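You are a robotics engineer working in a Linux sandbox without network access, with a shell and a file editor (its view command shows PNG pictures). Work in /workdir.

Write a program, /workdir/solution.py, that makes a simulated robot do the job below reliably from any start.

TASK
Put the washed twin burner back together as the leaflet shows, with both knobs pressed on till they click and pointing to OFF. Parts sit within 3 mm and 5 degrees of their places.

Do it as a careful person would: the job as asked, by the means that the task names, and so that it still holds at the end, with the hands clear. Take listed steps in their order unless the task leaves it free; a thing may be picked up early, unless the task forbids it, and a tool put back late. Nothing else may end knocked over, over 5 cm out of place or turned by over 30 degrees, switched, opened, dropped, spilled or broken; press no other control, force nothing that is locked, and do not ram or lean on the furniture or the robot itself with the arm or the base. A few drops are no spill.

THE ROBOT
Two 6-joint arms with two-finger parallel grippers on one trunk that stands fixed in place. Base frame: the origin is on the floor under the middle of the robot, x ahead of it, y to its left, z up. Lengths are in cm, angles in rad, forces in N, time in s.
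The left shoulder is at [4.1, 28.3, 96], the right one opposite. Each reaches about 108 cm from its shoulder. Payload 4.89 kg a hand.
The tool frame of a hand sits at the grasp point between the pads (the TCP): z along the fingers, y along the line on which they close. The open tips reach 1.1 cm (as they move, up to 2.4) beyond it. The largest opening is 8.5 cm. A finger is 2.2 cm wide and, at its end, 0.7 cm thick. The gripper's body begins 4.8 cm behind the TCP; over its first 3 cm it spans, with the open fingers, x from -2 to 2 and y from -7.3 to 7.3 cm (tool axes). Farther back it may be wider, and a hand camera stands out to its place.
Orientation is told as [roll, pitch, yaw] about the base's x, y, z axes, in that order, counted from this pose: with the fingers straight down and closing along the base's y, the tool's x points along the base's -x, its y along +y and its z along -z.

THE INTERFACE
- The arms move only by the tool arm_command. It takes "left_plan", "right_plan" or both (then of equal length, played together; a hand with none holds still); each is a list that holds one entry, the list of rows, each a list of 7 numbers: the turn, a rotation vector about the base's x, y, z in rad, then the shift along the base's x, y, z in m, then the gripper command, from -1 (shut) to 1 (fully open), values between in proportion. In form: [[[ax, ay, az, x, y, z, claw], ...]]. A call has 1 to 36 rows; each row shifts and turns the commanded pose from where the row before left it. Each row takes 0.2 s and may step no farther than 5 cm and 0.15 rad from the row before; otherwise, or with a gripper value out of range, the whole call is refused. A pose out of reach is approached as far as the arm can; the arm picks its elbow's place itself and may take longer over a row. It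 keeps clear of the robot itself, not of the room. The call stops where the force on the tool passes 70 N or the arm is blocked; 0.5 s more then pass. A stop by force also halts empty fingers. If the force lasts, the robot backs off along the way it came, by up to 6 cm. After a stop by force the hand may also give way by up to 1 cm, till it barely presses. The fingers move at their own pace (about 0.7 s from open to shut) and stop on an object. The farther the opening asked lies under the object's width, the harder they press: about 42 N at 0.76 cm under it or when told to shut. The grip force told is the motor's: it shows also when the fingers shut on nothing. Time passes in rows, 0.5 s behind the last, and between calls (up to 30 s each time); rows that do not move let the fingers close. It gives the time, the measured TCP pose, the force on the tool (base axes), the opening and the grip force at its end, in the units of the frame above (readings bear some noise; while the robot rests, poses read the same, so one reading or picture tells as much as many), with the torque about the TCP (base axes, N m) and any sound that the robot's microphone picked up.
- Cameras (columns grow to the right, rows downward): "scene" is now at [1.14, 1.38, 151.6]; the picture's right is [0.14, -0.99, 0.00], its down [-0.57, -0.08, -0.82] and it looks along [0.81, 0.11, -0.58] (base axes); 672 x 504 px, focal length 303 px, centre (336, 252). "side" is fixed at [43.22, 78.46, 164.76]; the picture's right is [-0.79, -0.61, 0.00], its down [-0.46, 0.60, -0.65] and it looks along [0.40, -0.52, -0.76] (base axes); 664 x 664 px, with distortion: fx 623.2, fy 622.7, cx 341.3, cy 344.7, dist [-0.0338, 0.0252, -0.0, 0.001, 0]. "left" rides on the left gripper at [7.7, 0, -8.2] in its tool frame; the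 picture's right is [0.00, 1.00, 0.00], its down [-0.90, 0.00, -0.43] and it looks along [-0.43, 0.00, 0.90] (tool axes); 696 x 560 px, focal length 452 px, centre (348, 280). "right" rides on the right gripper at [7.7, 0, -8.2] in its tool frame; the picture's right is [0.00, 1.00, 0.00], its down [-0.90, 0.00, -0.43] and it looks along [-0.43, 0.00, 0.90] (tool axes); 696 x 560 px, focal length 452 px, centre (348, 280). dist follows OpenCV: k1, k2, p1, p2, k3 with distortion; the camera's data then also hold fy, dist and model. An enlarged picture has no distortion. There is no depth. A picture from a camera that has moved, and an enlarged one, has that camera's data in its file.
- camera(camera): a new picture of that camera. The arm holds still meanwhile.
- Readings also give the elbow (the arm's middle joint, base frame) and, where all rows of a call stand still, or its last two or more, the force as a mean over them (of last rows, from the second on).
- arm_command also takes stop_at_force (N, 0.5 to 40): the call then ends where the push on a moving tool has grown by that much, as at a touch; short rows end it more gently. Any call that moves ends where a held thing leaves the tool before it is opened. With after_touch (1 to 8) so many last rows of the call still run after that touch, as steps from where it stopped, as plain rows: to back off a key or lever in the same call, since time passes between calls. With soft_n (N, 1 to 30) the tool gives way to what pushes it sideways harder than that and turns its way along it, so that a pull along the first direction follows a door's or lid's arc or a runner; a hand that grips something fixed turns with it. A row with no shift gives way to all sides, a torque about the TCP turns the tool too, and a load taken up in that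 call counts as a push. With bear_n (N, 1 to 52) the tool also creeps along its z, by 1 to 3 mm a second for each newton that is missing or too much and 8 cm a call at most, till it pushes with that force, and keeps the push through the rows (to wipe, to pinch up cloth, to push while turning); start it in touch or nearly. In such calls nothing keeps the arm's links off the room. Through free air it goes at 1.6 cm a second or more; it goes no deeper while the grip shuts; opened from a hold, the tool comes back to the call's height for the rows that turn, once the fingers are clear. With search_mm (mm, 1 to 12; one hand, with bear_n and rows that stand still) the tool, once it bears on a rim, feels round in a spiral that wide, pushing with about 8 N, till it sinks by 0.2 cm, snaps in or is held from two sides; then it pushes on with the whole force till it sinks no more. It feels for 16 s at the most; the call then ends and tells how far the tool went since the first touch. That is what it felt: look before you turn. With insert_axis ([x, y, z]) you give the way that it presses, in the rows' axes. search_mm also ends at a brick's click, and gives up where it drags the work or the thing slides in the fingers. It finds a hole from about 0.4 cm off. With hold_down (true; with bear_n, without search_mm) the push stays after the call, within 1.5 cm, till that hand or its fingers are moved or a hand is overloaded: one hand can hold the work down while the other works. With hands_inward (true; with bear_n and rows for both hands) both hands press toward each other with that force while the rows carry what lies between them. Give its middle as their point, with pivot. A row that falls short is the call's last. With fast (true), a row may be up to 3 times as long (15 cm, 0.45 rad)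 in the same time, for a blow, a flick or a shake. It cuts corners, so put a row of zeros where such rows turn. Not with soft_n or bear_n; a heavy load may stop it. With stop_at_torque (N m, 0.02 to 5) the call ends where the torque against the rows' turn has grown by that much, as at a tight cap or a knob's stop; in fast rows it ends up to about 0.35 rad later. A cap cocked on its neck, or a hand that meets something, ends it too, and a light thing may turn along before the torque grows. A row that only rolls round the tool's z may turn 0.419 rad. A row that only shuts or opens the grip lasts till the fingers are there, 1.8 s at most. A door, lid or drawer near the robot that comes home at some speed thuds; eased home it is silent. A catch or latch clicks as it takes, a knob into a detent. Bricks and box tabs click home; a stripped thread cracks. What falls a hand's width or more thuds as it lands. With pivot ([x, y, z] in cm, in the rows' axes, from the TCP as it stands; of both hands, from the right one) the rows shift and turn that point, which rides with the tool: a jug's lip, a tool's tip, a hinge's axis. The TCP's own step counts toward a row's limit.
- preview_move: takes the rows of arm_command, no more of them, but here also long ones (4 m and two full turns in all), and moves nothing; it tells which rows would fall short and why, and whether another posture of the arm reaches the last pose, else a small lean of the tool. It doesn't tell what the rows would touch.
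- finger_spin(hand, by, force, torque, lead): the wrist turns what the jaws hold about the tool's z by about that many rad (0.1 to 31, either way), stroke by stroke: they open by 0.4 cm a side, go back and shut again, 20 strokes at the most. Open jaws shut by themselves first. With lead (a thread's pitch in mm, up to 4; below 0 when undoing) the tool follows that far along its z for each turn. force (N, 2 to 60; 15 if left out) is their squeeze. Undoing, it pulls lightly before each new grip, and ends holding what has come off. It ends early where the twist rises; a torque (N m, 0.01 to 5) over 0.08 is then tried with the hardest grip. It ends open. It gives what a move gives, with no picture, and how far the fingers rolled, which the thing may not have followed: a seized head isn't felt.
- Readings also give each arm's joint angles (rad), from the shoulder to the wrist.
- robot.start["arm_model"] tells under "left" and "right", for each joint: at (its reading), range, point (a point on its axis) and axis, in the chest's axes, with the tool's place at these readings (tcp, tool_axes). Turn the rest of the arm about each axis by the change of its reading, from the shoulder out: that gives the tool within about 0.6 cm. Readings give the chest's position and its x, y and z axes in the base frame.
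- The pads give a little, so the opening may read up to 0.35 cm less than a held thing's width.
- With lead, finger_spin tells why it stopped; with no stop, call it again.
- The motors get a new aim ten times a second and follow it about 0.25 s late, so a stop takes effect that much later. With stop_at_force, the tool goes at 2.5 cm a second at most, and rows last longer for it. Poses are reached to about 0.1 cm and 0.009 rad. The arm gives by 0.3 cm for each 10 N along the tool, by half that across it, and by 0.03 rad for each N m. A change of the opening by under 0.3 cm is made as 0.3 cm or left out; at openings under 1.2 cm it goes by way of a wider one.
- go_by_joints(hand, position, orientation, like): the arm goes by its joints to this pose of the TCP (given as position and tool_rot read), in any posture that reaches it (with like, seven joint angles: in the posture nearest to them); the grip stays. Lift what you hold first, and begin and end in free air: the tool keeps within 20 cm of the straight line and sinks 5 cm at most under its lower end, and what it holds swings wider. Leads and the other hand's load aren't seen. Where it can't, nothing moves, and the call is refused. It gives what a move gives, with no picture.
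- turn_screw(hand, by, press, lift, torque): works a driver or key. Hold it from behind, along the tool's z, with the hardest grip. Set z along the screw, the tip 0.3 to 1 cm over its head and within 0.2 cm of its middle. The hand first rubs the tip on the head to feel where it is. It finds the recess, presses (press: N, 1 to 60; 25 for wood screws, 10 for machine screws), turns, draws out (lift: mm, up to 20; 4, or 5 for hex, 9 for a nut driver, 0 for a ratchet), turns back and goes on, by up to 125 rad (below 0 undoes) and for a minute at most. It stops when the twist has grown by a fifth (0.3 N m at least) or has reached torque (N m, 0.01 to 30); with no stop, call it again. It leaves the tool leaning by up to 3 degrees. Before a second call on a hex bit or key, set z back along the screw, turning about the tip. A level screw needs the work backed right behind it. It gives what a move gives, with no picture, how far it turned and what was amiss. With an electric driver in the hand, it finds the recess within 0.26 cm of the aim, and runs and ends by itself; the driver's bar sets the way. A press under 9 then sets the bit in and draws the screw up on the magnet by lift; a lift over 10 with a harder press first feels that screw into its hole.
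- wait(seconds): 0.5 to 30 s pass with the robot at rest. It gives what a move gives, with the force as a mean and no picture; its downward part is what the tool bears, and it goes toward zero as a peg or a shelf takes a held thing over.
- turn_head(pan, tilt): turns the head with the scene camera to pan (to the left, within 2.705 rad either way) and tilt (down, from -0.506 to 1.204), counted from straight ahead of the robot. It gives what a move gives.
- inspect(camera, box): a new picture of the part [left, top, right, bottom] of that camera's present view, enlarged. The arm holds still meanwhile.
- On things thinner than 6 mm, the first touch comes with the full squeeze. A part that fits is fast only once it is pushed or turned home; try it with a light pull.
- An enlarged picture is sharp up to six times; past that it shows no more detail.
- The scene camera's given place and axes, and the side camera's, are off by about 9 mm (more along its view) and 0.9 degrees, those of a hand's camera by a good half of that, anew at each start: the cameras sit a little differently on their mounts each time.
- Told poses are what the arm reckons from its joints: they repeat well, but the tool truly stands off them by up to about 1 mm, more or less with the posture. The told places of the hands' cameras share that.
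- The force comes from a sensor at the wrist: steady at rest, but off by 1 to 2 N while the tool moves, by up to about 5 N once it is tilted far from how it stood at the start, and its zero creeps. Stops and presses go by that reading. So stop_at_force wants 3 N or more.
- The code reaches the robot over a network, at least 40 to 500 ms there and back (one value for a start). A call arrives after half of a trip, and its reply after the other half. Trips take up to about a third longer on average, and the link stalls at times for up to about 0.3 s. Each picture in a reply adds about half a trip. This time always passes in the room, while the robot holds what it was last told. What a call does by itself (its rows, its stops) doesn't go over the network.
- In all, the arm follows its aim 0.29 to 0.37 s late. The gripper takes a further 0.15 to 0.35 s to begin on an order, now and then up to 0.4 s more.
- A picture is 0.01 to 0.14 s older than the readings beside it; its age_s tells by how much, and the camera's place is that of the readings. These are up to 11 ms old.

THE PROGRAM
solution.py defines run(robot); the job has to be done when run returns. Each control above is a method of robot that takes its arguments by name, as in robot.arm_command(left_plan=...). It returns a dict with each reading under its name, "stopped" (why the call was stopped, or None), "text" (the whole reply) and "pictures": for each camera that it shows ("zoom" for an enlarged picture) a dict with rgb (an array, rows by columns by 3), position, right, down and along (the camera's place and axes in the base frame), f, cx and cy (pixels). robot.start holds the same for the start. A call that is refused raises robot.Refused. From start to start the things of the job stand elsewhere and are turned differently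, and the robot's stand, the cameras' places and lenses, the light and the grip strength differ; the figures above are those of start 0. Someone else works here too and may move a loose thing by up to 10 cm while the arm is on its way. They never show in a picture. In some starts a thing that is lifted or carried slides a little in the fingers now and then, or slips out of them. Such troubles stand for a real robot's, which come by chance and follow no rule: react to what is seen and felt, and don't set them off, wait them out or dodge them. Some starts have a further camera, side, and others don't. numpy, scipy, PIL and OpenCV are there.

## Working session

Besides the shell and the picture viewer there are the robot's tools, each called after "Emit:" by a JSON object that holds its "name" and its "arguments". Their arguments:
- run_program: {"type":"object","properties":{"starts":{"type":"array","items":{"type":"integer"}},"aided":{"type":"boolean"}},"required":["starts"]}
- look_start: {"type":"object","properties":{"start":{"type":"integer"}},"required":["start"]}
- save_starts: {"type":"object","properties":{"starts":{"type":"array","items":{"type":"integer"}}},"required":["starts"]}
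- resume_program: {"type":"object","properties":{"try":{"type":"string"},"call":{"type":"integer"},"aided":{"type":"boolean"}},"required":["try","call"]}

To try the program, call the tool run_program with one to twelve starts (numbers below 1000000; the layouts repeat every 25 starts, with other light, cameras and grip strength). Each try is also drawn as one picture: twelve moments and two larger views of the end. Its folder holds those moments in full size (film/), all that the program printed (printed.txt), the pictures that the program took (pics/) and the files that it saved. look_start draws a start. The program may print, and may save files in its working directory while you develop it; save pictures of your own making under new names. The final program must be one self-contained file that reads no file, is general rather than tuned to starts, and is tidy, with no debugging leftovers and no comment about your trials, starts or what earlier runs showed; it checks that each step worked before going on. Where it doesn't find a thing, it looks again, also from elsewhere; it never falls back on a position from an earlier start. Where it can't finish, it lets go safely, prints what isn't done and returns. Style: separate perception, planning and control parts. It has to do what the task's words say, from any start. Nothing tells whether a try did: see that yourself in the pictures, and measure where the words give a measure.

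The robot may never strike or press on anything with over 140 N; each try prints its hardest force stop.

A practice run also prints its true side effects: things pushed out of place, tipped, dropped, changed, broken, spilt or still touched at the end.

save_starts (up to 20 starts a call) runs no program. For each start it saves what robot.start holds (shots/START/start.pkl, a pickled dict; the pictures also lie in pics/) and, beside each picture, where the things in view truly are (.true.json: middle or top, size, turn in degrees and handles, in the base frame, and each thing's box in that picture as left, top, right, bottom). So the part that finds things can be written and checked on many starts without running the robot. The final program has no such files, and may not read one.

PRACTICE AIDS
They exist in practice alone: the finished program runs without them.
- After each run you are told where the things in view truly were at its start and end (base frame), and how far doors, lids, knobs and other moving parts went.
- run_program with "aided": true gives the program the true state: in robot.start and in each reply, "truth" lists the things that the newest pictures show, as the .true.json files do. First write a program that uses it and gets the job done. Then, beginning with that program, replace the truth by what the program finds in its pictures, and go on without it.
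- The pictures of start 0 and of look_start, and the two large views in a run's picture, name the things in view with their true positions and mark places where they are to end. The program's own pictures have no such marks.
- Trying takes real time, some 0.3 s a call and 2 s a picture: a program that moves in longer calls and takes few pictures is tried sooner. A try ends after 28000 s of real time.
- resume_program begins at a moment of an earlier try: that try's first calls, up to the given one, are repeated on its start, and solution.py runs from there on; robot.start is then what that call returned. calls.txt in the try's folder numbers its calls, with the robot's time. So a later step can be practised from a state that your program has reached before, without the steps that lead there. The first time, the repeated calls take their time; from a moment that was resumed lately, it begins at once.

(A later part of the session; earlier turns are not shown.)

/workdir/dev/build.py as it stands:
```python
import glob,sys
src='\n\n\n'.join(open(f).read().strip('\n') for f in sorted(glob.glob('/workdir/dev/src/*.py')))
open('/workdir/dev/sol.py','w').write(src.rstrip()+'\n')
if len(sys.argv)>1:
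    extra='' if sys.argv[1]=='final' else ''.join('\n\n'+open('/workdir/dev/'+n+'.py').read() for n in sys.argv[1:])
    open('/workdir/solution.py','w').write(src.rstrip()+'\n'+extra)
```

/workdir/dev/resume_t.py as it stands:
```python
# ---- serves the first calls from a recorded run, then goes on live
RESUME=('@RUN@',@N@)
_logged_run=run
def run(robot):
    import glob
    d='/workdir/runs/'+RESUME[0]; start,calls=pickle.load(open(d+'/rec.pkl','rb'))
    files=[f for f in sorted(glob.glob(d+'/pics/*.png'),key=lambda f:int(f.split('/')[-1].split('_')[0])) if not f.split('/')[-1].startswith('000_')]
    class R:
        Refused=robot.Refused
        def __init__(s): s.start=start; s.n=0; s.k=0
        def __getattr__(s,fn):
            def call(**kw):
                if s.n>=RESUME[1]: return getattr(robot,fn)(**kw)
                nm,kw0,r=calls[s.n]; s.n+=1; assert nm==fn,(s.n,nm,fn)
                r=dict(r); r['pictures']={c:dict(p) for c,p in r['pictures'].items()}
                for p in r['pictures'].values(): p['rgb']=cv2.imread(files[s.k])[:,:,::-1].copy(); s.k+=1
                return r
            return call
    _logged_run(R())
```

```bash
cd /workdir/dev && sed -n 1,280p src/e_control.py
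```

```text
# ======================================================================================================
# Control
# ======================================================================================================

# Stations of the left hand's camera, mirrored for the right one: shift of the target, distance, wrist roll, tool tilt.
FIRST_STATIONS = [((0, 8, 0), 50, 0.0, 0.1), ((10, 0, 0), 50, 0.0, 0.1), ((-5, 20, 0), 50, 0.0, 0.3)]
BURNER_STATIONS = [((-5, 5, -7), 50, 0.0, 0.1), ((-8, 4, 0), 36, -1.4, 0.3), ((0, 0, 0), 38, -2.7, 0.5),
                   ((-3, 8, 0), 21, -2.5, 0.6), ((-8, 4, 0), 30, 1.2, 0.2), ((2, 8, 0), 32, 2.7, 0.45)]
SIDE_STATIONS = [((8, 42, -7), 44, 2.6, 0.45), ((-18, 40, -7), 42, 0.0, 0.4)]
WIDE_STATIONS = [((-20, 10, -7), 42, 0.5, 0.35), ((-15, 45, -7), 42, 2.0, 0.4), ((15, 48, -7), 42, 2.6, 0.6),
                 ((20, 22, -7), 42, 2.6, 0.45), ((18, 5, -7), 42, 1.0, 0.55), ((-2, 28, -7), 42, 1.0, 0.3)]
ROUND_STATIONS = [(2.7, 0.7), (2.3, 0.2), (0.7, 0.25)]


class Mishap(Exception):
    """A step did not go as planned; the scene has to be looked at again."""


class Slip(Mishap):
    """The held part has left the fingers."""


class GivingUp(Exception):
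    """The job cannot be finished."""


class Arm:
    """Motion, grip and camera of one arm."""

    def __init__(self, robot, hand):
        self.robot, self.hand, self.reading = robot, hand, robot.start
        self.claw, self.load, self.least_gap, self.parked, self.heard_click = 1.0, None, 0.0, False, False
        self.camera, self.aim = Camera(), self.tool

    @property
    def tool(self):
        axes = Rotation.from_euler("xyz", self.reading[f"{self.hand}_tool_rot"]).as_matrix() @ FINGERS_DOWN
        return Pose(axes, self.reading[f"{self.hand}_position"])

    @property
    def gap(self):
        return self.reading[f"{self.hand}_finger_gap"]

    def follow(self, poses, **guard):
        """Goes through the poses, one a row. Returns why the arm stopped early, or None."""
        self.parked = False
        for first in range(0, len(poses), 36):
            chunk = poses[first:first + 36]
            steps = [b.step_from(a) for a, b in zip([self.aim] + chunk, chunk)]
            rows = [[*map(float, step[3:]), *map(float, step[:3] / 100), self.claw] for step in steps]
            try:
                self.reading = self.robot.arm_command(**{f"{self.hand}_plan": [rows]}, **guard)
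            except self.robot.Refused as refusal:
                raise Mishap(f"the {self.hand} arm refused a move ({refusal})") from refusal
            stopped = self.reading["stopped"]
            self.aim = self.tool if stopped or "bear_n" in guard else chunk[-1]
            self.heard_click |= bool(re.search(r"heard.*(snap|click)", self.reading["text"]))
            if self.load and (self.gap < self.least_gap or "left the tool" in (stopped or "")):
                name, self.load = self.load.shape.name, None
                raise Slip(f"the {name} slipped out of the fingers")
            if stopped:
                return stopped
        return None

    def fly(self, poses):
        """Goes through the poses in free air."""
        stopped = self.follow(poses + poses[-1:])
        if stopped or np.linalg.norm(self.tool.p - poses[-1].p) > 0.7:
            self.aim = self.tool
            raise Mishap(f"the {self.hand} arm did not get through ({stopped})")
        if len(poses) > 6:
            drift = self.tool.step_from(self.aim)
            self.aim = self.aim.nudged(drift * (0.3 if np.linalg.norm(drift[:3]) < 0.18 else 0.8))

    def go(self, *corners):
        """Goes straight from corner to corner, pausing at each."""
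        poses = [self.aim]
        for corner in corners:
            leg = interpolate(self.hand, poses[-1], corner, 2.5 if self.load else 4.0)
            poses += [within_reach(self.hand, tool, slack=0.6) for tool in leg[:-1]] + [corner, corner]
        self.fly(poses[1:-1])

    def settle(self, tool):
        """Goes to the pose and takes out the error at the load's middle; by hops, as the arm ignores tiny steps."""
        self.go(tool)
        for _ in range(4):
            error = (tool.apply(self.load.middle) - self.tool.apply(self.load.middle)) * (1, 1, 0)
            if np.linalg.norm(error) < 0.035:
                break
            self.go(self.aim.raised(0.5), self.aim.shifted(0.7 * error))

    def feel_down(self, height, force=5.0):
        """Sinks to this height, slowly at the end, unless it meets something. Returns what is left of the way."""
        depth = max(0.05, self.tool.p[2] - height)
        brisk = max(0.0, depth - 2.6)
        depths = list(np.linspace(0, brisk, int(math.ceil(brisk / 0.5)) + 1)[1:])
        depths += list(np.linspace(brisk, depth, int(math.ceil((depth - brisk) / 0.2)) + 1)[1:])
        self.follow([self.aim.raised(-d) for d in depths], stop_at_force=force)
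        return self.tool.p[2] - height

    def feel_round(self):
        """Bearing on a rim, feels round in a spiral until the load sinks in."""
        self.follow([self.aim] * 4, bear_n=8.0, search_mm=4.0, insert_axis=[0.0, 0.0, -1.0])

    def set_gap(self, gap):
        self.claw = float(np.clip(2 * gap / FULL_GAP - 1, -1.0, 1.0))
        self.follow([self.aim] * 4)

    def let_go(self, opening):
        self.load = None
        self.set_gap(opening)
        self.go(self.tool.raised(1.5), within_reach(self.hand, self.tool.raised(LIFT)))

    def look(self):
        return View(self.robot.camera(camera=self.hand)["pictures"][self.hand], self.camera, self.tool, self.gap)

    def park(self):
        if not self.parked:
            rest = Pose(FINGERS_DOWN, (52.0, 50.0 * SIDES[self.hand], 110.0))
            self.go(within_reach(self.hand, self.tool.raised(max(0.0, 103.0 - self.tool.p[2]))), rest)
            self.parked = True


class Assembly:
    """The job: survey the table, then bring the parts to their seats in the leaflet's order."""
    ATTEMPTS, SEARCHES = 9, 45

    def __init__(self, robot):
        self.arms = {hand: Arm(robot, hand) for hand in SIDES}
        self.world = World()
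        self.steps = leaflet_steps()
        self.seats = [seat for step in self.steps for seat in step]
        self.burner_seen_by = {}
        self.lost, self.searches, self.inspection_due = [], 0, False

    # ---- moving about

    def use(self, hand):
        """The arm, with the other one out of its way."""
        for other in self.arms.values():
            if other.hand != hand:
                other.park()
        return self.arms[hand]

    def arm_near(self, place):
        """The arm on that side; near the middle, the one that is at work already."""
        return self.use(max(SIDES, key=lambda hand: SIDES[hand] * place[1] - 16.0 * self.arms[hand].parked))

    def travel(self, arm, end):
        """Goes to the pose, or as low over it as is safe.

        A load is carried low, so that it cannot fall far; a wide one higher, as it may droop in the fingers.
        """
        terrain, margin = Terrain(self.world), 2.0 if not arm.load else 1.2 if arm.load.shape.small else 2.5
        gripper = Hand(arm.gap if arm.load else FULL_GAP * (arm.claw + 1) / 2, arm.load)
        for _ in range(2):
            end = within_reach(arm.hand, end, slack=0.4)
            end = end.raised(max(0.0, margin - 0.4 - clearance(gripper.everything(arm.hand, end), terrain.safe)))
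        floor = (min if arm.load else max)(arm.aim.p[2], end.p[2])
        route = plan_route(arm.hand, arm.aim, end, gripper, terrain, floor, margin)
        if route is None:
            raise Mishap("there is no clear way")
        arm.fly(route)

    # ---- looking

    def look_from(self, arm, target, stations):
        """The views from those of the stations that the arm gets to: (shift of the target, distance, roll, tilt)."""
        views = []
        for shift, distance, roll, tilt in stations:
            side = SIDES[arm.hand]
            tool = viewpoint(arm.hand, target + np.multiply(shift, (1, side, 1)), distance, roll * side, tilt)
            arm.claw = 1.0
            with contextlib.suppress(Mishap):
                if self.world.tabletop.any():
                    self.travel(arm, tool)
                else:
                    arm.go(tool)
                views.append(arm.look())
        return views

    def look_round(self, arm, place, distance):
        """Views of a place from three sides."""
        target = np.append(place[:2], self.world.heights()[TABLE_GRID.cells(place)] + 1.0)
        way = math.copysign(1.0, arm_posture(arm.hand, arm.tool)[1]) * SIDES[arm.hand]
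        return self.look_from(arm, target, [((0, 0, 0), distance, way * roll, tilt) for roll, tilt in ROUND_STATIONS])

    def look_everywhere(self):
        centre = self.world.burner.pose.p
        return [view for hand in SIDES for view in self.look_from(self.use(hand), centre, WIDE_STATIONS)]

    def discover_burner(self):
        for station, hand in itertools.product(FIRST_STATIONS, SIDES):
            for view in self.look_from(self.use(hand), np.array([85.0, 8.0, self.world.table]), [station]):
                found = find_burner([view], self.world.table)
                if found.support > 0.65:
                    return Thing(BURNER, found.pose)
        raise GivingUp("the burner cannot be found")

    def survey(self):
        """Finds the burner, calibrates both cameras on it, and finds the parts and what else is on the table."""
        world, views = self.world, []
        world.burner = self.discover_burner()
        for hand in SIDES:
            arm, centre, own = self.use(hand), world.burner.pose.p, []
            for shift in ((0.0, 0.0, 0.0), (-3.0, 0.0, 4.0), (0.0, 3.0, 7.0)):
                own += self.look_from(arm, centre + shift, BURNER_STATIONS)
                found = calibrate(arm.camera, own, world.burner.pose)
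                if found.support > 0.7:
                    break
            else:
                raise GivingUp(f"the views of the {hand} camera do not agree on the burner")
            self.burner_seen_by[hand] = found.pose
            world.table = np.mean([pose.p[2] for pose in self.burner_seen_by.values()]) - BURNER_HEIGHT
            world.burner.pose = found.pose.raised(-self.height_bias(hand))
            learn_colours(arm.camera, own, world)
            views += own + self.look_from(arm, centre, SIDE_STATIONS)
        if self.find_parts(views):
            self.lost = [(shape, world.burner.pose.p) for shape in self.find_parts(views + self.look_everywhere())]

    def find_parts(self, views):
        """Maps the table and the parts on it. Returns the shapes that it did not find."""
        world, missing = self.world, []
        world.parts = []
        map_table(world, views)
        for seat in self.seats:
            found = Search(seat.shape, views, world).upright_on_table()
            if found.support > Search.CONVINCING:
                world.parts.append(Thing(seat.shape, found.pose))
            else:
                missing.append(seat.shape)
        map_table(world, views)
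        return missing

    def lose(self, part, near):
        """Forgets where a part is, and notes where to look for it first."""
        self.world.parts = [other for other in self.world.parts if other is not part]
        for seat in self.seats:
            if seat.part is part:
                seat.part = None
        self.lost.append((part.shape, near))

    def search_near(self, arm, shape, views, near, distance):
        """The best fit of a part within this distance of a place, which may be one of its empty seats."""
        search, burner = Search(shape, views, self.world), self.burner_seen_by[arm.hand]
        places = [burner @ seat.place for seat in self.seats if seat.shape is shape and not seat.part]
        return best_fit([search.anyhow(TABLE_GRID.within(near, distance), [near])]
                        + [search.refine(place) for place in places if math.dist(place.p[:2], near[:2]) < 3.0])

    def seek(self, shape, near):
        """Looks for a part whose place is not known: round the last known one first, then everywhere."""
        world, arm = self.world, self.arm_near(near)
        views = latest = self.look_round(arm, near, 30.0)
        self.follow_burner(arm, latest)
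        found = self.search_near(arm, shape, views, near, 15.0)
        if found.support < Search.PLAUSIBLE:
            self.review(arm, latest)
            views = views + self.look_everywhere()
            found = Search(shape, views, world).anyhow(world.workspace, [near])
        if found.support < Search.CERTAIN and found.seen:
            near, arm = found.pose.p, self.arm_near(found.pose.p)
            latest = self.look_round(arm, near, 21.0)
            found = self.search_near(arm, shape, views + latest, near, 10.0)
        if found.support < Search.PLAUSIBLE:
            return False
        part = Thing(shape, found.pose)
        self.review(arm, latest, part)
        world.parts.append(part)
        for seat in self.seats:
            unlatched = shape is KNOB and not seat.clicked
            if not seat.part and not unlatched and seat.holds(part, self.burner_seen_by[arm.hand]):
                seat.part = part
        return True

    def find_lost(self):
        """Seeks every part whose place is not known, twice if need be."""
        missed = []
        while self.lost:
            shape, near = self.lost.pop(0)
```

```bash
cd /workdir/dev && sed -n 280,540p src/e_control.py
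```

```text
            shape, near = self.lost.pop(0)
            self.searches += 1
            if self.searches > self.SEARCHES or missed.count(shape) == 2:
                raise GivingUp(f"the {shape.name} cannot be found")
            if not self.seek(shape, near):
                missed.append(shape)
                self.lost.append((shape, near))

    def follow_burner(self, arm, views):
        """Notes where the burner is, with the parts in their seats, should it have been pushed."""
        world, known = self.world, self.burner_seen_by[arm.hand]
        found = fit(BURNER, known, views, upright(), world.parts) if views else Fit(known, 1.0, 0)
        if found.seen > 250 and found.support < 0.45:
            found = fit(BURNER, find_burner(views, world.table).pose, views, upright(3.0))
        if found.seen > 250 and found.support > 0.45 and np.linalg.norm(found.pose.p - known.p) > 0.25:
            move = Pose.level(*found.pose.p[:2], known.p[2], found.pose.yaw) @ known.inverse()
            self.burner_seen_by = {hand: move @ pose for hand, pose in self.burner_seen_by.items()}
            for thing in [world.burner] + [seat.part for seat in self.seats if seat.part]:
                thing.pose = move @ thing.pose

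    def review(self, arm, views, *newly_found):
        """Checks the known parts that show in these views; those that are not where they were count as lost."""
        known, burner = self.world.things() + list(newly_found), self.burner_seen_by[arm.hand]
        for part in self.world.parts[::-1] if views else []:
            others, seats = [thing for thing in known if thing is not part], [s for s in self.seats if s.part is part]
            if in_sight(part, views, others):
                guess = locate(part.shape, part.pose.raised(self.height_bias(arm.hand)), views, 0.5, others).pose
                found = examine(part.shape, guess, views, others, RESTING if seats else LOOSE)
                unseated = any(not seat.holds(Thing(part.shape, found.pose), burner, 1.25) for seat in seats)
                if found.support < Search.PLAUSIBLE or unseated:
                    print(f"Looking again: the {part.shape.name} is not as it was.")
                    self.lose(part, part.middle)
                elif not seats and found.support > Search.CERTAIN:
                    part.pose = Pose(guess.R, np.append(guess.p[:2], part.pose.p[2]))

    def inspect(self):
        """Checks the burner and what sits on it, half by half."""
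        self.inspection_due = False
        for x, _ in WELLS.values():
            place = self.world.burner.pose.apply((0.8 * x, -1.0, 0.0))
            arm = self.arm_near(place)
            views = self.look_round(arm, place, 30.0)
            self.follow_burner(arm, views)
            self.review(arm, views)
        self.find_lost()

    def height_bias(self, hand):
        """How much higher this arm takes things to be than the two arms do on average."""
        return self.burner_seen_by[hand].p[2] - BURNER_HEIGHT - self.world.table

    def sight_seat(self, arm, seat, view):
        """The burner's pose and the pose in which the held part enters its seat, from a picture that shows both."""
        burner, held = self.burner_seen_by[arm.hand], Thing(seat.shape, view.tool @ arm.load.pose)
        if seat.guide:
            guide = seat.guide.part
            guess = Pose.level(*(burner @ seat.guide.place).p, guide.pose.yaw)
            found = locate(guide.shape, guess, [view], 0.5, self.world.things(guide) + [held])
            entry = Pose.level(*found.pose.p[:2], (burner @ seat.place).p[2], (burner @ seat.place).yaw)
        else:
            guide, prior = self.world.burner, leeway((0.3, 0.3, 0.03), (0.001, 0.001, 0.002))
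            found = fit(BURNER, burner, [view], prior, self.world.parts + [held])
            burner, entry = found.pose, found.pose @ seat.place
        if found.support < 0.3:
            self.inspection_due = True
            raise Mishap(f"the {guide.shape.name} is not where it was")
        return burner, entry

    # ---- handling parts

    def pick(self, arm, part, transfer):
        """Takes the part, after a look from above and another with the fingers round it."""
        shape, grasp, others = part.shape, transfer.grasp, self.world.things(part)
        arm.claw = 2 * grasp.opening / FULL_GAP - 1
        self.travel(arm, transfer.pick.raised(LIFT))
        above = locate(shape, part.pose.raised(self.height_bias(arm.hand)), [arm.look()], 1.5, others)
        if above.support < 0.4:
            raise Mishap(f"the {shape.name} is not where it was")
        turn = wrap(above.pose.yaw - part.pose.yaw) if shape.keyed and part.pose.lean < 0.45 else 0.0
        tool = Pose(about_z(turn), above.pose.apply(shape.middle)) @ transfer.pick.shifted(-part.middle)
        arm.go(within_reach(arm.hand, tool.raised(arm.tool.p[2] - tool.p[2] - 0.3), slack=0.6), tool.raised(LIFT - 1.0))
        if arm.feel_down(tool.p[2]) > 0.3:
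            raise Mishap(f"the fingers met something over the {shape.name}")
        close = locate(shape, above.pose, [arm.look()], 0.6, others)
        if close.support < 0.25 or np.linalg.norm(close.pose.p - above.pose.p) > 0.45:
            raise Mishap(f"the {shape.name} has moved")
        arm.set_gap(0.0)
        if arm.gap < 0.1 or abs(arm.gap - grasp.width) > 0.45:
            raise Mishap(f"the {shape.name} is not between the fingers")
        arm.load, arm.least_gap = Thing(shape, arm.tool.inverse() @ close.pose), max(0.1, arm.gap - 0.8)
        self.world.parts.remove(part)

    def set_down(self, arm, tool, opening):
        self.travel(arm, tool)
        arm.feel_down(tool.p[2] + self.height_bias(arm.hand) - 0.1)
        arm.let_go(opening)

    def insert(self, arm, tool):
        """Lowers the held part into its seat, where the tool is to end at this pose."""
        shape = arm.load.shape
        held = (tool @ arm.load.pose).apply(shape.hull)
        arm.settle(tool.raised(0.3 - clearance(held, Terrain(self.world).tight)))
        arm.heard_click = False
        if arm.feel_down(tool.p[2]) > (0.6 if shape is KNOB else 0.4):
            arm.feel_round()
            if arm.tool.p[2] - tool.p[2] > (1.1 if shape is KNOB else 0.5 if shape.small else 0.7):
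                raise Mishap(f"the {shape.name} does not go down")

    @staticmethod
    def press_home(arm, tool):
        """Presses the knob on, no harder than it takes for it to click."""
        for force in (18.0, 32.0):
            if not arm.heard_click:
                arm.feel_down(tool.p[2] - 1.4, force=force)
        if not arm.heard_click:
            raise Mishap("the knob did not click")
        arm.go(arm.aim.raised(max(0.0, tool.p[2] - arm.aim.p[2])))

    def centre(self, arm, place):
        """Slides the part, which is down in its seat, to the middle of the play that it has there."""
        error = (place.p - arm.tool.apply(arm.load.pose.p)) * (1, 1, 0)
        if np.linalg.norm(error) > 0.1:
            arm.follow([arm.aim.shifted(error)] * 2, stop_at_force=5.0)

    def put_in_seat(self, arm, transfer, seat):
        """Measures the held part and its seat in one picture, puts the part in, and checks that it sits right."""
        shape = seat.shape
        stand_off = min(7.0, 2 * shape.waist.outer) * ahead(transfer.place)
        self.travel(arm, transfer.place.raised(2.4).shifted(-stand_off))
        view = arm.look()
        beside = measure_load(arm.load, view)
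        if beside.support < 0.3:
            raise Mishap(f"the {shape.name} is not in the hand as it should be")
        arm.load.pose = beside.pose
        burner, entry = self.sight_seat(arm, seat, view)
        self.travel(arm, seated_tool(entry, arm.load, transfer.place))
        over = measure_load(arm.load, arm.look())
        if over.support > 0.7 * beside.support:
            arm.load.pose = over.pose
        tool = seated_tool(entry, arm.load, transfer.place)
        self.insert(arm, tool)
        if shape is KNOB:
            self.press_home(arm, tool)
            seat.clicked = True
        else:
            self.centre(arm, burner @ seat.place)
        released = arm.tool @ arm.load.pose
        arm.let_go(transfer.grasp.opening)
        views, others = [arm.look()], self.world.things()
        guess = best_turn(shape, Pose.level(*released.p[:2], entry.p[2], released.yaw), views, others)
        found = fit(shape, guess, views, RESTING, others, reaches=(0.2, 0.1, 0.07))
        if found.support < 0.4 or not seat.holds(Thing(shape, found.pose), burner):
            raise Mishap(f"the {shape.name} does not sit right")
        seat.part = Thing(shape, Pose.level(*found.pose.p[:2], entry.p[2] - self.height_bias(arm.hand), found.pose.yaw))
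        self.world.parts.append(seat.part)

    def carry_out(self, part, transfer, seat=None):
        """One transfer. Unless it ends with the part in its seat, the part is looked for afresh."""
        arm, at_work = self.use(transfer.hand), transfer.pick
        try:
            self.pick(arm, part, transfer)
            at_work = transfer.place
            if transfer.direct:
                self.put_in_seat(arm, transfer, seat)
                return
            self.set_down(arm, transfer.place, transfer.grasp.opening)
        except Mishap as mishap:
            print(f"Looking again: {mishap}.")
            if not isinstance(mishap, Slip):
                self.world.failures.append(at_work)
            self.clear_hand(arm, transfer)
        self.lose(part, part.middle if part in self.world.parts else (arm.tool @ transfer.grasp.tool.inverse()).p)
        self.find_lost()

    def clear_hand(self, arm, transfer):
        """Puts back what the hand still holds, and draws the open fingers out."""
        if arm.load:
            with contextlib.suppress(Mishap):
                self.set_down(arm, transfer.pick, transfer.grasp.opening)
                return
        with contextlib.suppress(Mishap):
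            arm.let_go(transfer.grasp.opening)

    # ---- the order of work

    def open_seats(self):
        """The empty seats of the first step that is not done."""
        return next(filter(None, ([seat for seat in step if not seat.part] for step in self.steps)), [])

    def loose_parts(self, shape):
        seated = [seat.part for seat in self.seats]
        return [part for part in self.world.parts if part.shape is shape and part not in seated]

    def choose(self, seats):
        """The part, its transfer and its seat to begin with, from the easiest pairing; no transfer if there is none."""
        if seats[0].shape is not seats[-1].shape:
            seats = seats[:1]
        options = []
        for parts in itertools.permutations(self.loose_parts(seats[0].shape), len(seats)):
            goals = [self.world.burner.pose @ seat.place for seat in seats]
            plans = [plan_transfer(self.world, part, goal) for part, goal in zip(parts, goals)]
            effort = sum((plan.cost if plan else 100.0) + 0.03 * np.linalg.norm(part.pose.p - goal.p)
                         for part, plan, goal in zip(parts, plans, goals))
            options += [(effort, -part.pose.p[2], part, plan, seat)
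                        for part, plan, seat in zip(parts, plans, seats) if plan]
        return min(options, key=lambda option: option[:2])[2:] if options else (None, None, seats[0])

    def look_afresh(self, shape):
        """Maps the table again, and searches it for the loose parts of this shape."""
        views = self.look_everywhere()
        for part in self.loose_parts(shape):
            found = Search(shape, views, self.world, part).anyhow(self.world.workspace)
            self.lose(part, found.pose.p if found.support > Search.PLAUSIBLE else part.middle)
        self.find_lost()
        map_table(self.world, views)

    def advance(self):
        """Brings the next part nearer to its seat; where it cannot be taken, makes room round it or looks again."""
        part, transfer, seat = self.choose(self.open_seats())
        clearing = None if transfer else plan_clearing(self.world, self.loose_parts(seat.shape), self.seats)
        seat.attempts += 1 if transfer or clearing else 4
        if seat.attempts > self.ATTEMPTS:
            trouble = "does not get into its place" if transfer else "cannot be taken"
            raise GivingUp(f"the {seat.shape.name} {trouble}")
        if transfer:
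            self.carry_out(part, transfer, seat)
        elif clearing:
            self.carry_out(*clearing)
        else:
            self.look_afresh(seat.shape)

    def run(self):
        self.survey()
        self.find_lost()
        for _ in range(3):
            early = plan_early_move(self.world, self.steps)
            if not early:
                break
            self.carry_out(*early)
        while self.open_seats():
            self.advance()
            if self.inspection_due or not self.open_seats():
                self.inspect()


def run(robot):
    job = Assembly(robot)
    try:
        job.run()
        print("The burner is assembled.")
    except (GivingUp, Mishap) as reason:
        undone = ", ".join(seat.shape.name for seat in job.seats if not seat.part) or "the last check"
        print(f"Stopped: {reason}. Not done: {undone}.")
    for arm in job.arms.values():
        with contextlib.suppress(Mishap):
            arm.park()
```

```bash
cd /workdir/dev && cat mkresume.sh; cat resume.py; echo ------; cat harness.py; echo -----; cat drops.py; ls /workdir /workdir/*/ | head -100
```

```text
#!/bin/bash
cd /workdir/dev; sed "s/@RUN@/$1/; s/@N@/$2/" resume_t.py > resume.py; python3 build.py truthlib harness resume
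# ---- serves the first calls from a recorded run, then goes on live
RESUME=('023_start118',294)
_logged_run=run
def run(robot):
    import glob
    d='/workdir/runs/'+RESUME[0]; start,calls=pickle.load(open(d+'/rec.pkl','rb'))
    files=[f for f in sorted(glob.glob(d+'/pics/*.png'),key=lambda f:int(f.split('/')[-1].split('_')[0])) if not f.split('/')[-1].startswith('000_')]
    class R:
        Refused=robot.Refused
        def __init__(s): s.start=start; s.n=0; s.k=0
        def __getattr__(s,fn):
            def call(**kw):
                if s.n>=RESUME[1]: return getattr(robot,fn)(**kw)
                nm,kw0,r=calls[s.n]; s.n+=1; assert nm==fn,(s.n,nm,fn)
                r=dict(r); r['pictures']={c:dict(p) for c,p in r['pictures'].items()}
                for p in r['pictures'].values(): p['rgb']=cv2.imread(files[s.k])[:,:,::-1].copy(); s.k+=1
                return r
            return call
    _logged_run(R())
------
# ---- development harness
import pickle, time, traceback, sys, os
LOG=[]
def log(*a):
    s=' '.join(str(np.round(x,3)) if isinstance(x,(float,np.ndarray,np.floating)) else str(x) for x in a); LOG.append(s)
class Recorder:
    def __init__(s,robot):
        s._r=robot; s.start=robot.start; s.Refused=robot.Refused; s.calls=[]; s.last=robot.start; s.truth={}; s.note(robot.start)
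    def note(s,rep):
        s.seen=rep.get('truth',getattr(s,'seen',None))
        for t in rep.get('truth') or []: s.truth[(t['name'],tuple(t['centre']))]=t
    def __getattr__(s,name):
        def call(**kw):
            dropped=name=='arm_command' and inject(kw)
            rep=getattr(s._r,name)(**kw); s.note(rep)
            if dropped: rep=dict(rep); rep['stopped']='INJECTED: left the tool'
            r=dict(rep); r['pictures']={k:{a:b for a,b in p.items() if a!='rgb'} for k,p in rep.get('pictures',{}).items()}
            s.calls.append((name,kw,r))
            if 'left_position' in rep: s.last=rep
            snd=[l for l in rep.get('text','').split('\n') if 'heard' in l.lower()]
            if name=='arm_command' and ((rep['stopped'] and 'stop_at_force' not in kw) or snd): log(f'   #{len(s.calls)}',str(rep['stopped'])[:150],snd)
            return rep
        return call
REC=None
JOB=None
def inject(kw): return False
_init=Assembly.__init__
def _keep(s,robot):
    global JOB
    JOB=s; _init(s,robot)
Assembly.__init__=_keep
def near_truth(shape,p):
    c=[t for t in map(truth_thing,REC.seen or []) if t and t.shape is shape]
    return min(c,key=lambda t:np.linalg.norm(t.pose.p-p),default=None)
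def vs_truth(shape,pose):
    t=near_truth(shape,pose.p)
    if t is None: return ''
    return f"err {np.round(pose.p-t.pose.p,2)}"+(f" yaw {math.degrees(wrap(pose.yaw-t.pose.yaw,2*math.pi/shape.symmetry)):.1f}" if shape.keyed else '')+f" tilt {t.tilt}"
def wrap_fn(name,after):
    g=globals(); f=g[name]
    def w(*a,**k):
        r=f(*a,**k); after(r,*a,**k); return r
    g[name]=w
def wrap_m(cls,name,before=None,after=None):
    f=getattr(cls,name)
    def w(*a,**k):
        c=before(*a,**k) if before else None
        r=f(*a,**k)
        if after: after(r,c,*a,**k)
        return r
    setattr(cls,name,w)
N=lambda:f'#{len(REC.calls)}'
wrap_fn('calibrate',lambda r,cam,*a:log(N(),'calib',cam.correction.step_from(Pose()),'sup',round(r.support,2),vs_truth(BURNER,r.pose)))
wrap_fn('find_burner',lambda r,*a:log(N(),'burner',(r.pose.p.round(1),round(r.pose.yaw,3),round(r.support,2))))
wrap_fn('locate',lambda r,s,g,*a,**k:not k and not _rev[0] and log('  ',N(),'locate',s.name,'d',r.pose.p-g.p,'sup',round(r.support,2),r.seen,vs_truth(s,r.pose)))
wrap_fn('measure_load',lambda r,l,v:log('  ',N(),'load d',r.pose.step_from(l.pose),'sup',round(r.support,2),r.seen,'gap',v.gap,vs_truth(l.shape,v.tool@r.pose)))
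def raw_truth(shape): return [(t['centre'],t['yaw'],t['tilt']) for t in REC.seen or [] if truth_shape(t['name']) is shape]
wrap_m(Assembly,'carry_out',before=lambda s,part,tr,seat=None:log(N(),'PICK',part.shape.name,tr.hand,'tilt',round(math.asin(tr.pick.R[2,0]),2),round(math.asin(tr.place.R[2,0]),2),'D,q',np.round(arm_posture(tr.hand,tr.pick)[:2],2),np.round(arm_posture(tr.hand,tr.place)[:2],2),'cost',round(tr.cost,1),'' if tr.direct else 'RELAY','at',part.pose.p.round(1)))
wrap_m(Assembly,'sight_seat',after=lambda r,c,s,arm,seat,v:log('  ',N(),'seat d',r[1].p-(s.burner_seen_by[arm.hand]@seat.place).p))
for _n in ('anyhow','upright_on_table'):
  wrap_m(Search,_n,before=lambda *a,**k:time.process_time(),after=lambda r,c,s,*a,**k:log('  ',N(),'search',s.shape.name,'merit',round(r.support,2),r.seen,'mid',r.pose.apply(s.shape.middle).round(2),'lean',round(math.degrees(r.pose.lean)),'cpu',round(time.process_time()-c),raw_truth(s.shape) if a else vs_truth(s.shape,r.pose)))
_rev=[0]
wrap_m(Assembly,'review',before=lambda *a:_rev.__setitem__(0,1),after=lambda *a:_rev.__setitem__(0,0))
wrap_fn('examine',lambda r,s,*a:_rev[0] and log('  ',N(),'review',s.name,'merit',round(r.support,2),r.seen,vs_truth(s,r.pose)))
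wrap_m(Assembly,'centre',before=lambda s,arm,p:arm.tool.p,after=lambda r,c,s,arm,p:np.linalg.norm(arm.tool.p-c)>0 and log('  ',N(),'centre',arm.tool.p-c,arm.reading[arm.hand+'_force'],(arm.reading['stopped'] or '')[:20]))
wrap_m(Assembly,'follow_burner',before=lambda s,*a:s.world.burner.pose,after=lambda r,c,s,*a:c is not s.world.burner.pose and log(N(),'SAY burner moved',s.world.burner.pose.step_from(c)))
wrap_m(Arm,'settle',before=lambda *a:len(REC.calls),after=lambda r,c,s,tool:log('  ',N(),'settle n',len(REC.calls)-c,'err',(s.tool.apply(s.load.middle)-tool.apply(s.load.middle)),'rot',s.tool.step_from(tool)[3:]))
wrap_m(Arm,'feel_down',after=lambda r,c,s,h,**k:log('  ',N(),'down left',round(r,2),'F',s.reading[s.hand+'_force'],(s.reading['stopped'] or '')[:20],(k,s.heard_click) if k else ''))
wrap_m(Arm,'feel_round',before=lambda s:s.tool.p,after=lambda r,c,s:log('  ',N(),'ROUND',s.tool.p-c,[l for l in s.reading['text'].splitlines() if ':' not in l[:22] or 'stop' in l][:3]))
def _holds(r,c,s,part,b,*a):
    o=(b@s.place).inverse()@part.pose
    if part.shape is s.shape and np.linalg.norm(o.p)<2: log('  ',N(),'holds',r,o.p,'lean',round(math.degrees(o.lean),1),'yaw',round(math.degrees(wrap(o.yaw,2*math.pi/s.shape.symmetry)),1) if s.shape.keyed else '',vs_truth(part.shape,part.pose))
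wrap_m(Seat,'holds',after=_holds)
def print(*a):
    log(N(),'SAY',*a,'| tcp',*[REC.last.get(h+'_position') for h in SIDES])
_run=run
def run(robot):
    global REC
    REC=Recorder(robot); t0=time.time()
    try: _run(REC)
    except Exception: log(traceback.format_exc()[-900:])
    finally:
        st=dict(robot.start); st['pictures']={k:{a:b for a,b in p.items() if a!='rgb'} for k,p in st['pictures'].items()}
        pickle.dump((st,REC.calls),open('rec.pkl','wb'))
        log('calls',len(REC.calls),'real',round(time.time()-t0),'cpu',round(time.process_time()))
        open('log.txt','w').write('\n'.join(LOG)+'\n'); sys.stdout.write('\n'.join([l[:110] for l in LOG if 'SAY' in l][-1:]+LOG[-2:-1]*('Traceback' in LOG[-2])+LOG[-1:])[-900:])
-----
# ---- practice drops: the fingers open at a random moment of a carry, to exercise the recovery
RATE=0.012
_rng=None; _count={}
def inject(kw):
    global _rng
    if _rng is None: _rng=np.random.default_rng(int(np.asarray(REC.start['pictures']['left']['rgb']).sum()))
    for h,arm in JOB.arms.items():
        if h+'_plan' in kw and arm.load and 'stop_at_force' not in kw and 'bear_n' not in kw:
            rows=kw[h+'_plan'][0]; z=arm.aim.p[2]+np.cumsum([r[5] for r in rows])*100
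            if _count.get(arm.load.shape,0)>=2 or len(rows)<5: return False
            for k in range(len(rows)):
                if _rng.random()<RATE*(3 if z[k]>JOB.world.table+6 else 0.3):
                    rows=[list(r) for r in rows[:k+2]]+[[0.0]*7]*2
                    rows=[r if i<k else r[:6]+[float(min(1,2*(arm.gap+1.2)/FULL_GAP-1))] for i,r in enumerate(rows)]
                    kw[h+'_plan']=[rows[-36:] if len(rows)<=36 else rows[:36]]; _count[arm.load.shape]=_count.get(arm.load.shape,0)+1
                    return True
    return False
/workdir:
dev
pics
runs
shots
solution.py
start0
view

/workdir/dev/:
aid.py
build.py
chk.py
drops.py
e019.txt
ed.py
exp_slip.py
final_v1.py
geo.py
harness.py
lg.sh
lib0.py
mkresume.sh
mont.py
offl.py
only.py
par0.pkl
picks.py
plan_dbg.py
plan_test.py
rec.py
replay.py
resume.py
resume_t.py
same.py
sol.py
src
src_v1
src_v2
src_v3
src_v4
src_v5
src_v6
state.py
t1.py
t10.py
t11.py
t12.py
t13.py
t14.py
t15.py
t16.py
t17.py
t18.py
t19.py
t2.py
t20.py
t21.py
t22.py
t23.py
t24.py
t25.py
t26.py
t27.py
t28.py
t29.py
t3.py
t30.py
t31.py
t32.py
t33.py
t34.py
t35.py
t36.py
t37.py
t38.py
t39.py
t4.py
t40.py
t41.py
t42.py
t43.py
t5.py
t50.py
t51.py
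t52.py
t53.py
t54.py
t55.py
t6.py
t7.py
t8.py
t9.py
truthlib.py

/workdir/pics/:

/workdir/runs/:
003_start0
004_start0
```

```bash
cd /workdir/runs && ls | tail -30; ls 023_start118 | head; tail -25 023_start118/log.txt | cut -c1-220; echo; tail -12 023_start116/log.txt | cut -c1-220
```

```text
018_start86
018_start90
018_start94
018_start96
019_start1000
019_start1001
019_start1002
019_start1003
019_start1004
019_start1005
019_start1006
019_start1007
020_start1008
020_start1009
020_start1010
020_start1011
020_start1012
020_start1013
020_start1014
020_start1015
021_start1011
021_start1014
022_start1014
023_start116
023_start117
023_start118
023_start119
023_start120
023_start121
024_start118
calls.txt
film
film.png
log.txt
pics
printed.txt
rec.pkl
solution.py
   #256 search small flame ring merit 0.84 315 mid [87.61 24.53 79.99] lean 90 cpu 12 [([87.6, 24.5, 80.2], -18.0, 87)]
   #256 review small burner head merit 0.86 479 err [ 0.01 -0.14  0.08] yaw 0.3 tilt 0
   #256 holds True [0.047 0.161 0.032] lean 1.9 yaw -0.6 err [ 0.01 -0.14  0.08] yaw 0.3 tilt 0
   #256 review drip pan merit 0.93 1093 err [ 0.08 -0.08  0.  ] tilt 0
   #256 holds True [ 0.086 -0.063 -0.078] lean 0.1 yaw  err [ 0.08 -0.08  0.  ] tilt 0
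   #256 review knob merit 0.8 468 err [-0.11 -0.12 -0.15] yaw -0.2 tilt 0
   #256 review large burner cap merit 0.95 271 err [ 0.06  0.02 -0.05] tilt 0
   #281 search small flame ring merit 0.59 386 mid [87.5  24.75 80.59] lean 82 cpu 8 [([87.6, 24.5, 80.2], -18.0, 87)]
   #288 search small flame ring merit 0.5 376 mid [87.59 24.44 80.28] lean 93 cpu 10 [([87.6, 24.5, 80.2], -18.0, 87)]
   #294 search small flame ring merit 0.84 418 mid [87.61 24.44 80.3 ] lean 93 cpu 11 [([87.6, 24.5, 80.2], -18.0, 87)]
   #294 review small burner head merit 0.91 471 err [ 0.   -0.1   0.13] yaw 0.4 tilt 0
   #294 holds True [0.056 0.121 0.08 ] lean 2.1 yaw -0.5 err [ 0.   -0.1   0.13] yaw 0.4 tilt 0
   #294 review drip pan merit 0.93 1088 err [ 0.06 -0.04  0.06] tilt 0
   #294 holds True [ 0.12  -0.044 -0.018] lean 0.1 yaw  err [ 0.06 -0.04  0.06] tilt 0
   #294 review knob merit 0.92 438 err [-0.09 -0.1  -0.08] yaw 0.2 tilt 0
   #319 search small flame ring merit 0.59 389 mid [87.56 24.73 80.62] lean 82 cpu 7 [([87.6, 24.5, 80.2], -18.0, 87)]
   #326 search small flame ring merit 0.57 372 mid [87.6  24.42 80.4 ] lean 93 cpu 10 [([87.6, 24.5, 80.2], -18.0, 87)]
   #332 search small flame ring merit 0.53 419 mid [87.58 24.44 80.32] lean 93 cpu 10 [([87.6, 24.5, 80.2], -18.0, 87)]
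   #332 review small burner head merit 0.91 469 err [-0.   -0.11  0.14] yaw 0.4 tilt 0
   #332 holds True [0.061 0.13  0.096] lean 2.3 yaw -0.5 err [-0.   -0.11  0.14] yaw 0.4 tilt 0
   #332 review drip pan merit 0.94 1088 err [ 0.05 -0.05  0.06] tilt 0
   #332 holds True [ 0.116 -0.033 -0.015] lean 0.1 yaw  err [ 0.05 -0.05  0.06] tilt 0
   #332 review knob merit 0.8 436 err [-0.05 -0.09 -0.01] yaw 0.3 tilt 0
#332 SAY Stopped: the small flame ring cannot be taken. Not done: small flame ring, large burner cap, small burner cap, pan stand, pan stand, knob, knob. | tcp [86.68, 23.28, 94.53] [51.99, -49.91, 109.97]
calls 333 real 1173 cpu 223

   #319 holds True [ 0.024 -0.168 -0.006] lean 0.6 yaw 0.6 err [ 0.06 -0.07 -0.05] yaw 0.1 tilt 0
   #319 review drip pan merit 0.91 900 err [ 0.05 -0.06 -0.05] tilt 0
   #319 holds True [-0.012 -0.017 -0.031] lean 0.1 yaw  err [ 0.05 -0.06 -0.05] tilt 0
   #344 search small flame ring merit 0.62 365 mid [92.   11.15 80.83] lean 99 cpu 8 [([92.5, 11.0, 80.2], -157.0, 88)]
   #351 search small flame ring merit 0.59 257 mid [92.47 10.91 80.22] lean 87 cpu 9 [([92.5, 11.0, 80.2], -157.0, 88)]
   #357 search small flame ring merit 0.57 640 mid [92.52 10.91 80.17] lean 93 cpu 12 [([92.5, 11.0, 80.2], -157.0, 88)]
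   #357 review small burner head merit 0.97 344 err [ 0.03 -0.05 -0.01] yaw -0.0 tilt 0
   #357 holds True [-0.004 -0.136  0.033] lean 0.5 yaw 0.4 err [ 0.03 -0.05 -0.01] yaw -0.0 tilt 0
   #357 review drip pan merit 0.94 842 err [ 0.03 -0.04 -0.02] tilt 0
   #357 holds True [-0.034 -0.038 -0.008] lean 0.1 yaw  err [ 0.03 -0.04 -0.02] tilt 0
#357 SAY Stopped: the small flame ring cannot be taken. Not done: small flame ring, large burner cap, small burner cap, pan stand, pan stand, knob, knob. | tcp [84.95, 13.63, 89.67] [51.98, -50.02, 109.92]
calls 358 real 1282 cpu 233
```

```bash
cd /workdir/runs && grep -n "SAY\|search small flame\|PICK" 023_start116/log.txt | tail -16 | cut -c1-200; sed -n 255,260p 023_start118/calls.txt | cut -c1-160; cd /workdir/dev && ./mkresume.sh 023_start118 256
```

```text
136:#238 PICK large flame ring left tilt 0.45 0.45 D,q [68.6 -0.2] [75.78 -1.6 ] cost 0.6  at [67.5 13.8 73.9]
141:#245 SAY Looking again: the large flame ring slipped out of the fingers. | tcp [71.82, 15.56, 81.45] [51.95, -50.13, 110.05]
144:#253 PICK large flame ring left tilt 0.45 0.45 D,q [57.1  -1.87] [75.78 -1.6 ] cost 0.7  at [70.8 15.6 73.9]
149:#260 SAY Looking again: the large flame ring slipped out of the fingers. | tcp [70.63, 15.27, 84.45] [51.96, -50.13, 110.05]
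152:#268 PICK large flame ring left tilt 0.45 0.45 D,q [56.49 -2.03] [75.78 -1.6 ] cost 0.7  at [71.4 15.  73.9]
163:#283 PICK small flame ring left tilt 0.45 0.45 D,q [ 6.198e+01 -3.000e-02] [76.28  2.13] cost 0.6  at [66.3 51.4 73.9]
168:#290 SAY Looking again: the small flame ring slipped out of the fingers. | tcp [70.76, 45.36, 84.67] [51.96, -50.13, 110.05]
169:   #298 search small flame ring merit 0.96 531 mid [71.96 41.25 74.58] lean 0 cpu 2 [([71.9, 41.3, 74.6], -90.0, 0)]
172:#298 PICK small flame ring left tilt 0.45 0.45 D,q [48.06  1.94] [76.28  2.13] cost 0.7  at [72.  41.3 73.9]
177:#305 SAY Looking again: the small flame ring slipped out of the fingers. | tcp [91.72, 13.04, 87.83] [51.96, -50.12, 110.05]
178:   #313 search small flame ring merit 0.61 385 mid [92.12 11.94 80.14] lean 82 cpu 9 [([92.5, 11.0, 80.2], -157.0, 88)]
179:   #319 search small flame ring merit 0.63 262 mid [92.51 10.9  80.11] lean 87 cpu 10 [([92.5, 11.0, 80.2], -157.0, 88)]
184:   #344 search small flame ring merit 0.62 365 mid [92.   11.15 80.83] lean 99 cpu 8 [([92.5, 11.0, 80.2], -157.0, 88)]
185:   #351 search small flame ring merit 0.59 257 mid [92.47 10.91 80.22] lean 87 cpu 9 [([92.5, 11.0, 80.2], -157.0, 88)]
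186:   #357 search small flame ring merit 0.57 640 mid [92.52 10.91 80.17] lean 93 cpu 12 [([92.5, 11.0, 80.2], -157.0, 88)]
191:#357 SAY Stopped: the small flame ring cannot be taken. Not done: small flame ring, large burner cap, small burner cap, pan stand, pan stand, knob, knob. | tcp [84.95, 13.63, 89.67] [51.98, -50.02
255 686.8 s arm_command
256 686.9 s camera
257 706.2 s arm_command
258 706.3 s camera
259 710.9 s arm_command
260 711.1 s camera
```

Emit:
{"name": "resume_program", "arguments": {"try": "023_start118", "call": 256, "aided": true}}

```text
start 118: the program ran to its end; ended at 1204 s after 206 calls; force stops 0; side effects: none; picture: runs/025_start118/film.png
truly, at the start (base frame, cm): twin burner middle [88.7, 10.7, 78.7], turned 87.0 degrees; drip pan middle [69.6, 44.3, 75.0], turned -84.0 degrees; large burner head middle [66.8, 29.7, 75.4], turned -144.0 degrees; large flame ring middle [67.4, 1.5, 74.6], turned 140.0 degrees; large burner cap middle [101.1, 40.2, 74.7], turned -27.0 degrees; round pan stand middle [91.0, 56.1, 76.4], turned 163.0 degrees; drip pan middle [75.2, -39.2, 75.0], turned 132.0 degrees; small burner head middle [68.8, -8.9, 75.4], turned 177.0 degrees; small flame ring middle [64.8, 11.8, 74.6], turned -167.0 degrees; small burner cap middle [88.3, -16.9, 74.7], turned -85.0 degrees; round pan stand middle [100.9, -34.7, 76.4], turned -41.0 degrees; burner knob middle [71.4, 20.1, 75.4], turned -83.0 degrees; burner knob middle [77.5, -17.3, 75.4], turned 37.0 degrees
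truly, at the end (base frame, cm): twin burner middle [88.7, 10.7, 78.7], turned 87.0 degrees; drip pan middle [86.6, 22.1, 80.8], turned -102.0 degrees; large burner head middle [84.6, -0.4, 82.0], turned 87.0 degrees; large flame ring middle [85.4, -0.4, 83.4], turned -88.0 degrees; large burner cap middle [85.3, -0.3, 84.2], turned -79.0 degrees; round pan stand middle [86.6, 21.9, 83.4], turned -93.0 degrees; drip pan middle [85.3, -0.4, 80.8], turned 153.0 degrees; small burner head middle [85.4, 22.0, 82.0], turned 87.0 degrees; small flame ring middle [86.6, 22.0, 83.4], turned -158.0 degrees; small burner cap middle [86.6, 22.0, 84.2], turned -132.0 degrees; round pan stand middle [85.4, -0.4, 83.4], turned -3.0 degrees; burner knob middle [97.3, 5.7, 82.7], turned 88.0 degrees; burner knob middle [97.8, 14.6, 82.7], turned 87.0 degrees
#461 SAY The burner is assembled. | tcp [85.77, 20.11, 98.55] [52.05, -49.93, 110.08]
calls 462 real 804 cpu 194
```

```bash
cd /workdir/runs && awk -F'#' '{split($2,a," "); if (a[1]>=256 && a[1]<=312) print}' 025_start118/log.txt | cut -c1-200 | head -50; cat /workdir/dev/chk.py
```

```text
   #256 search small flame ring merit 0.84 315 mid [87.61 24.53 79.99] lean 90 cpu 11 [([87.6, 24.5, 80.2], -18.0, 87)]
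   #256 review small burner head merit 0.86 479 err [ 0.01 -0.14  0.08] yaw 0.3 tilt 0
   #256 holds True [0.047 0.161 0.032] lean 1.9 yaw -0.6 err [ 0.01 -0.14  0.08] yaw 0.3 tilt 0
   #256 review drip pan merit 0.93 1093 err [ 0.08 -0.08  0.  ] tilt 0
   #256 holds True [ 0.086 -0.063 -0.078] lean 0.1 yaw  err [ 0.08 -0.08  0.  ] tilt 0
   #256 review knob merit 0.8 468 err [-0.11 -0.12 -0.15] yaw -0.2 tilt 0
   #256 review large burner cap merit 0.95 271 err [ 0.06  0.02 -0.05] tilt 0
#256 PICK small flame ring left tilt 0.0 -1.15 D,q [73.25  1.27] [45.35  0.06] cost 30.0 RELAY at [87.4 23.9 80. ]
   #258 locate small flame ring d [0.064 0.019 0.011] sup 0.94 18 err [-0.09 -0.58  2.98] tilt 87
   #260 down left 0.01 F [0.7, -0.9, 0.9]  
   #261 locate small flame ring d [0.018 0.051 0.002] sup 0.91 11 err [-0.07 -0.53  2.99] tilt 87
   #262 stopped in row 4 (left hand): the held thing left the tool; the commanded pose is now the measured one []
#262 SAY Looking again: the small flame ring is not between the fingers. | tcp [87.96, 24.72, 84.74] [51.88, -49.94, 110.07]
   #270 search small flame ring merit 0.91 286 mid [87.83 24.56 80.34] lean 90 cpu 9 [([87.8, 24.6, 80.2], -20.0, 90)]
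   #270 review small burner head merit 0.85 480 err [-0.02 -0.12  0.14] yaw -0.2 tilt 0
   #270 holds True [0.072 0.107 0.089] lean 1.3 yaw 0.9 err [-0.02 -0.12  0.14] yaw -0.2 tilt 0
   #270 review drip pan merit 0.93 1098 err [ 0.06 -0.07  0.04] tilt 0
   #270 holds True [ 0.091 -0.045 -0.041] lean 0.1 yaw  err [ 0.06 -0.07  0.04] tilt 0
   #270 review knob merit 0.71 550 err [-0.06 -0.09 -0.02] yaw 0.1 tilt 0
   #270 review large burner cap merit 0.97 327 err [ 0.01 -0.02  0.  ] tilt 0
#270 PICK small flame ring left tilt 0.45 1.25 D,q [72.14 -1.76] [54.09 -2.77] cost 24.9 RELAY at [87.6 24.  80.3]
   #272 locate small flame ring d [-0.026 -0.    -0.037] sup 0.53 164 err [-0.23 -0.65  3.18] tilt 90
   #274 down left -0.03 F [-0.5, -0.2, 1.2]  
   #275 locate small flame ring d [-0.005  0.009 -0.066] sup 0.37 164 err [-0.23 -0.64  3.12] tilt 90
   #278 down left 0.16 F [-3.1, 2.5, 5.5]  
   #286 search small flame ring merit 0.88 268 mid [66.73  5.57 74.62] lean 180 cpu 2 [([66.7, 5.6, 74.6], -16.0, 180)]
   #286 review knob merit 0.87 691 err [ 0.02 -0.02 -0.08] yaw -2.6 tilt 0
#286 PICK small flame ring left tilt 1.05 -1.15 D,q [75.95 -0.65] [45.7   0.06] cost 23.4 RELAY at [66.7  5.6 75.3]
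   #288 locate small flame ring d [ 0.024 -0.002 -0.001] sup 0.92 89 err [ 0.05 -0.03  1.35] tilt 180
   #290 down left -0.01 F [-0.8, 1.0, 1.3]  
   #291 locate small flame ring d [-0.017  0.042 -0.002] sup 0.76 89 err [0.04 0.01 1.35] tilt 180
   #294 down left -0.01 F [-2.1, 1.2, 0.9]  
   #302 search small flame ring merit 0.93 533 mid [66.44  6.01 74.62] lean 0 cpu 2 [([66.4, 6.0, 74.6], 86.0, 0)]
   #302 review knob merit 0.85 382 err [ 0.04 -0.01 -0.  ] yaw -3.1 tilt 0
#302 PICK small flame ring left tilt 0.45 0.45 D,q [70.86 -0.4 ] [75.76  1.08] cost 0.6  at [66.4  6.  74. ]
   #304 locate small flame ring d [-0.003  0.004  0.005] sup 0.91 176 err [0.03 0.01 0.06] tilt 0
   #306 down left 0.04 F [0.5, -0.4, 0.6]  
   #307 locate small flame ring d [-0.018  0.009  0.02 ] sup 0.93 175 err [0.01 0.02 0.08] tilt 0
   #310 load d [ 0.056  0.034 -0.067 -0.001  0.002  0.004] sup 0.92 160 gap 4.4 err [ 0.06 -0.09  0.21] tilt 0
   #310 locate small burner head d [-0.074 -0.045  0.028] sup 0.91 150 err [-0.01 -0.07  0.08] yaw 0.1 tilt 0
   #310 seat d [-0.073 -0.046  0.   ]
   #312 load d [ 0.006  0.011 -0.017  0.    -0.009 -0.001] sup 0.95 160 gap 4.4 err [ 0.04 -0.01  0.2 ] tilt 0
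"""usage: chk.py FILE  (lines: START: pasted 'at the end' text) - offsets from the seats"""
import re,sys,math,numpy as np
for line in open(sys.argv[1]):
    if not line.strip(): continue
    tag,rest=line.split(':',1)
    items=[(m[0].strip(),np.array([float(v) for v in m[1].split(',')]),float(m[2])) for m in re.findall(r'([a-z ]+?) middle \[([^\]]+)\], turned (-?[\d.]+)',rest)]
    b=items[0]; best=None
    for dy in np.linspace(-.5,.5,11):
        yaw=b[2]+dy; c,s=math.cos(math.radians(yaw)),math.sin(math.radians(yaw)); R=np.array([[c,-s],[s,c]])
        rows=[]
        for n,p,t in items[1:]:
            q=R.T@(p[:2]-b[1][:2]); dz=p[2]-b[1][2]
            if 'knob' in n: g=[(x,-8.9) for x in(-4.5,4.5)]; z=4.0; per=360
            else:
                xs=[-11.2] if 'large' in n else [11.2] if 'small' in n else [-11.2,11.2]
                off=(0.8 if 'large' in n else 1.15) if 'head' in n else 0
                g=[(x,2.7+off) for x in xs]
                z={'pan':2.1,'head':3.3,'ring':4.7,'cap':5.5,'stand':4.7}[n.split()[-1]]
                per=360 if 'head' in n else 90 if 'stand' in n else 0
            d=min(math.dist(q,x) for x in g); a=abs((t-yaw+per/2)%per-per/2) if per else 0
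            rows.append((d,abs(dz-z),a,n))
        k=sum(r[0]**2 for r in rows)
        if best is None or k<best[0]: best=(k,rows)
    rows=best[1]; w=max(rows)
    print(tag,len(rows),'parts; worst offset %.2f cm (%s), height %.2f, turn %.1f deg'%(w[0],w[3],max(r[1] for r in rows),max(r[2] for r in rows)), 'OK' if w[0]<.3 and max(r[1] for r in rows)<.3 and max(r[2] for r in rows)<5 and len(rows)==12 else 'FAIL')
```

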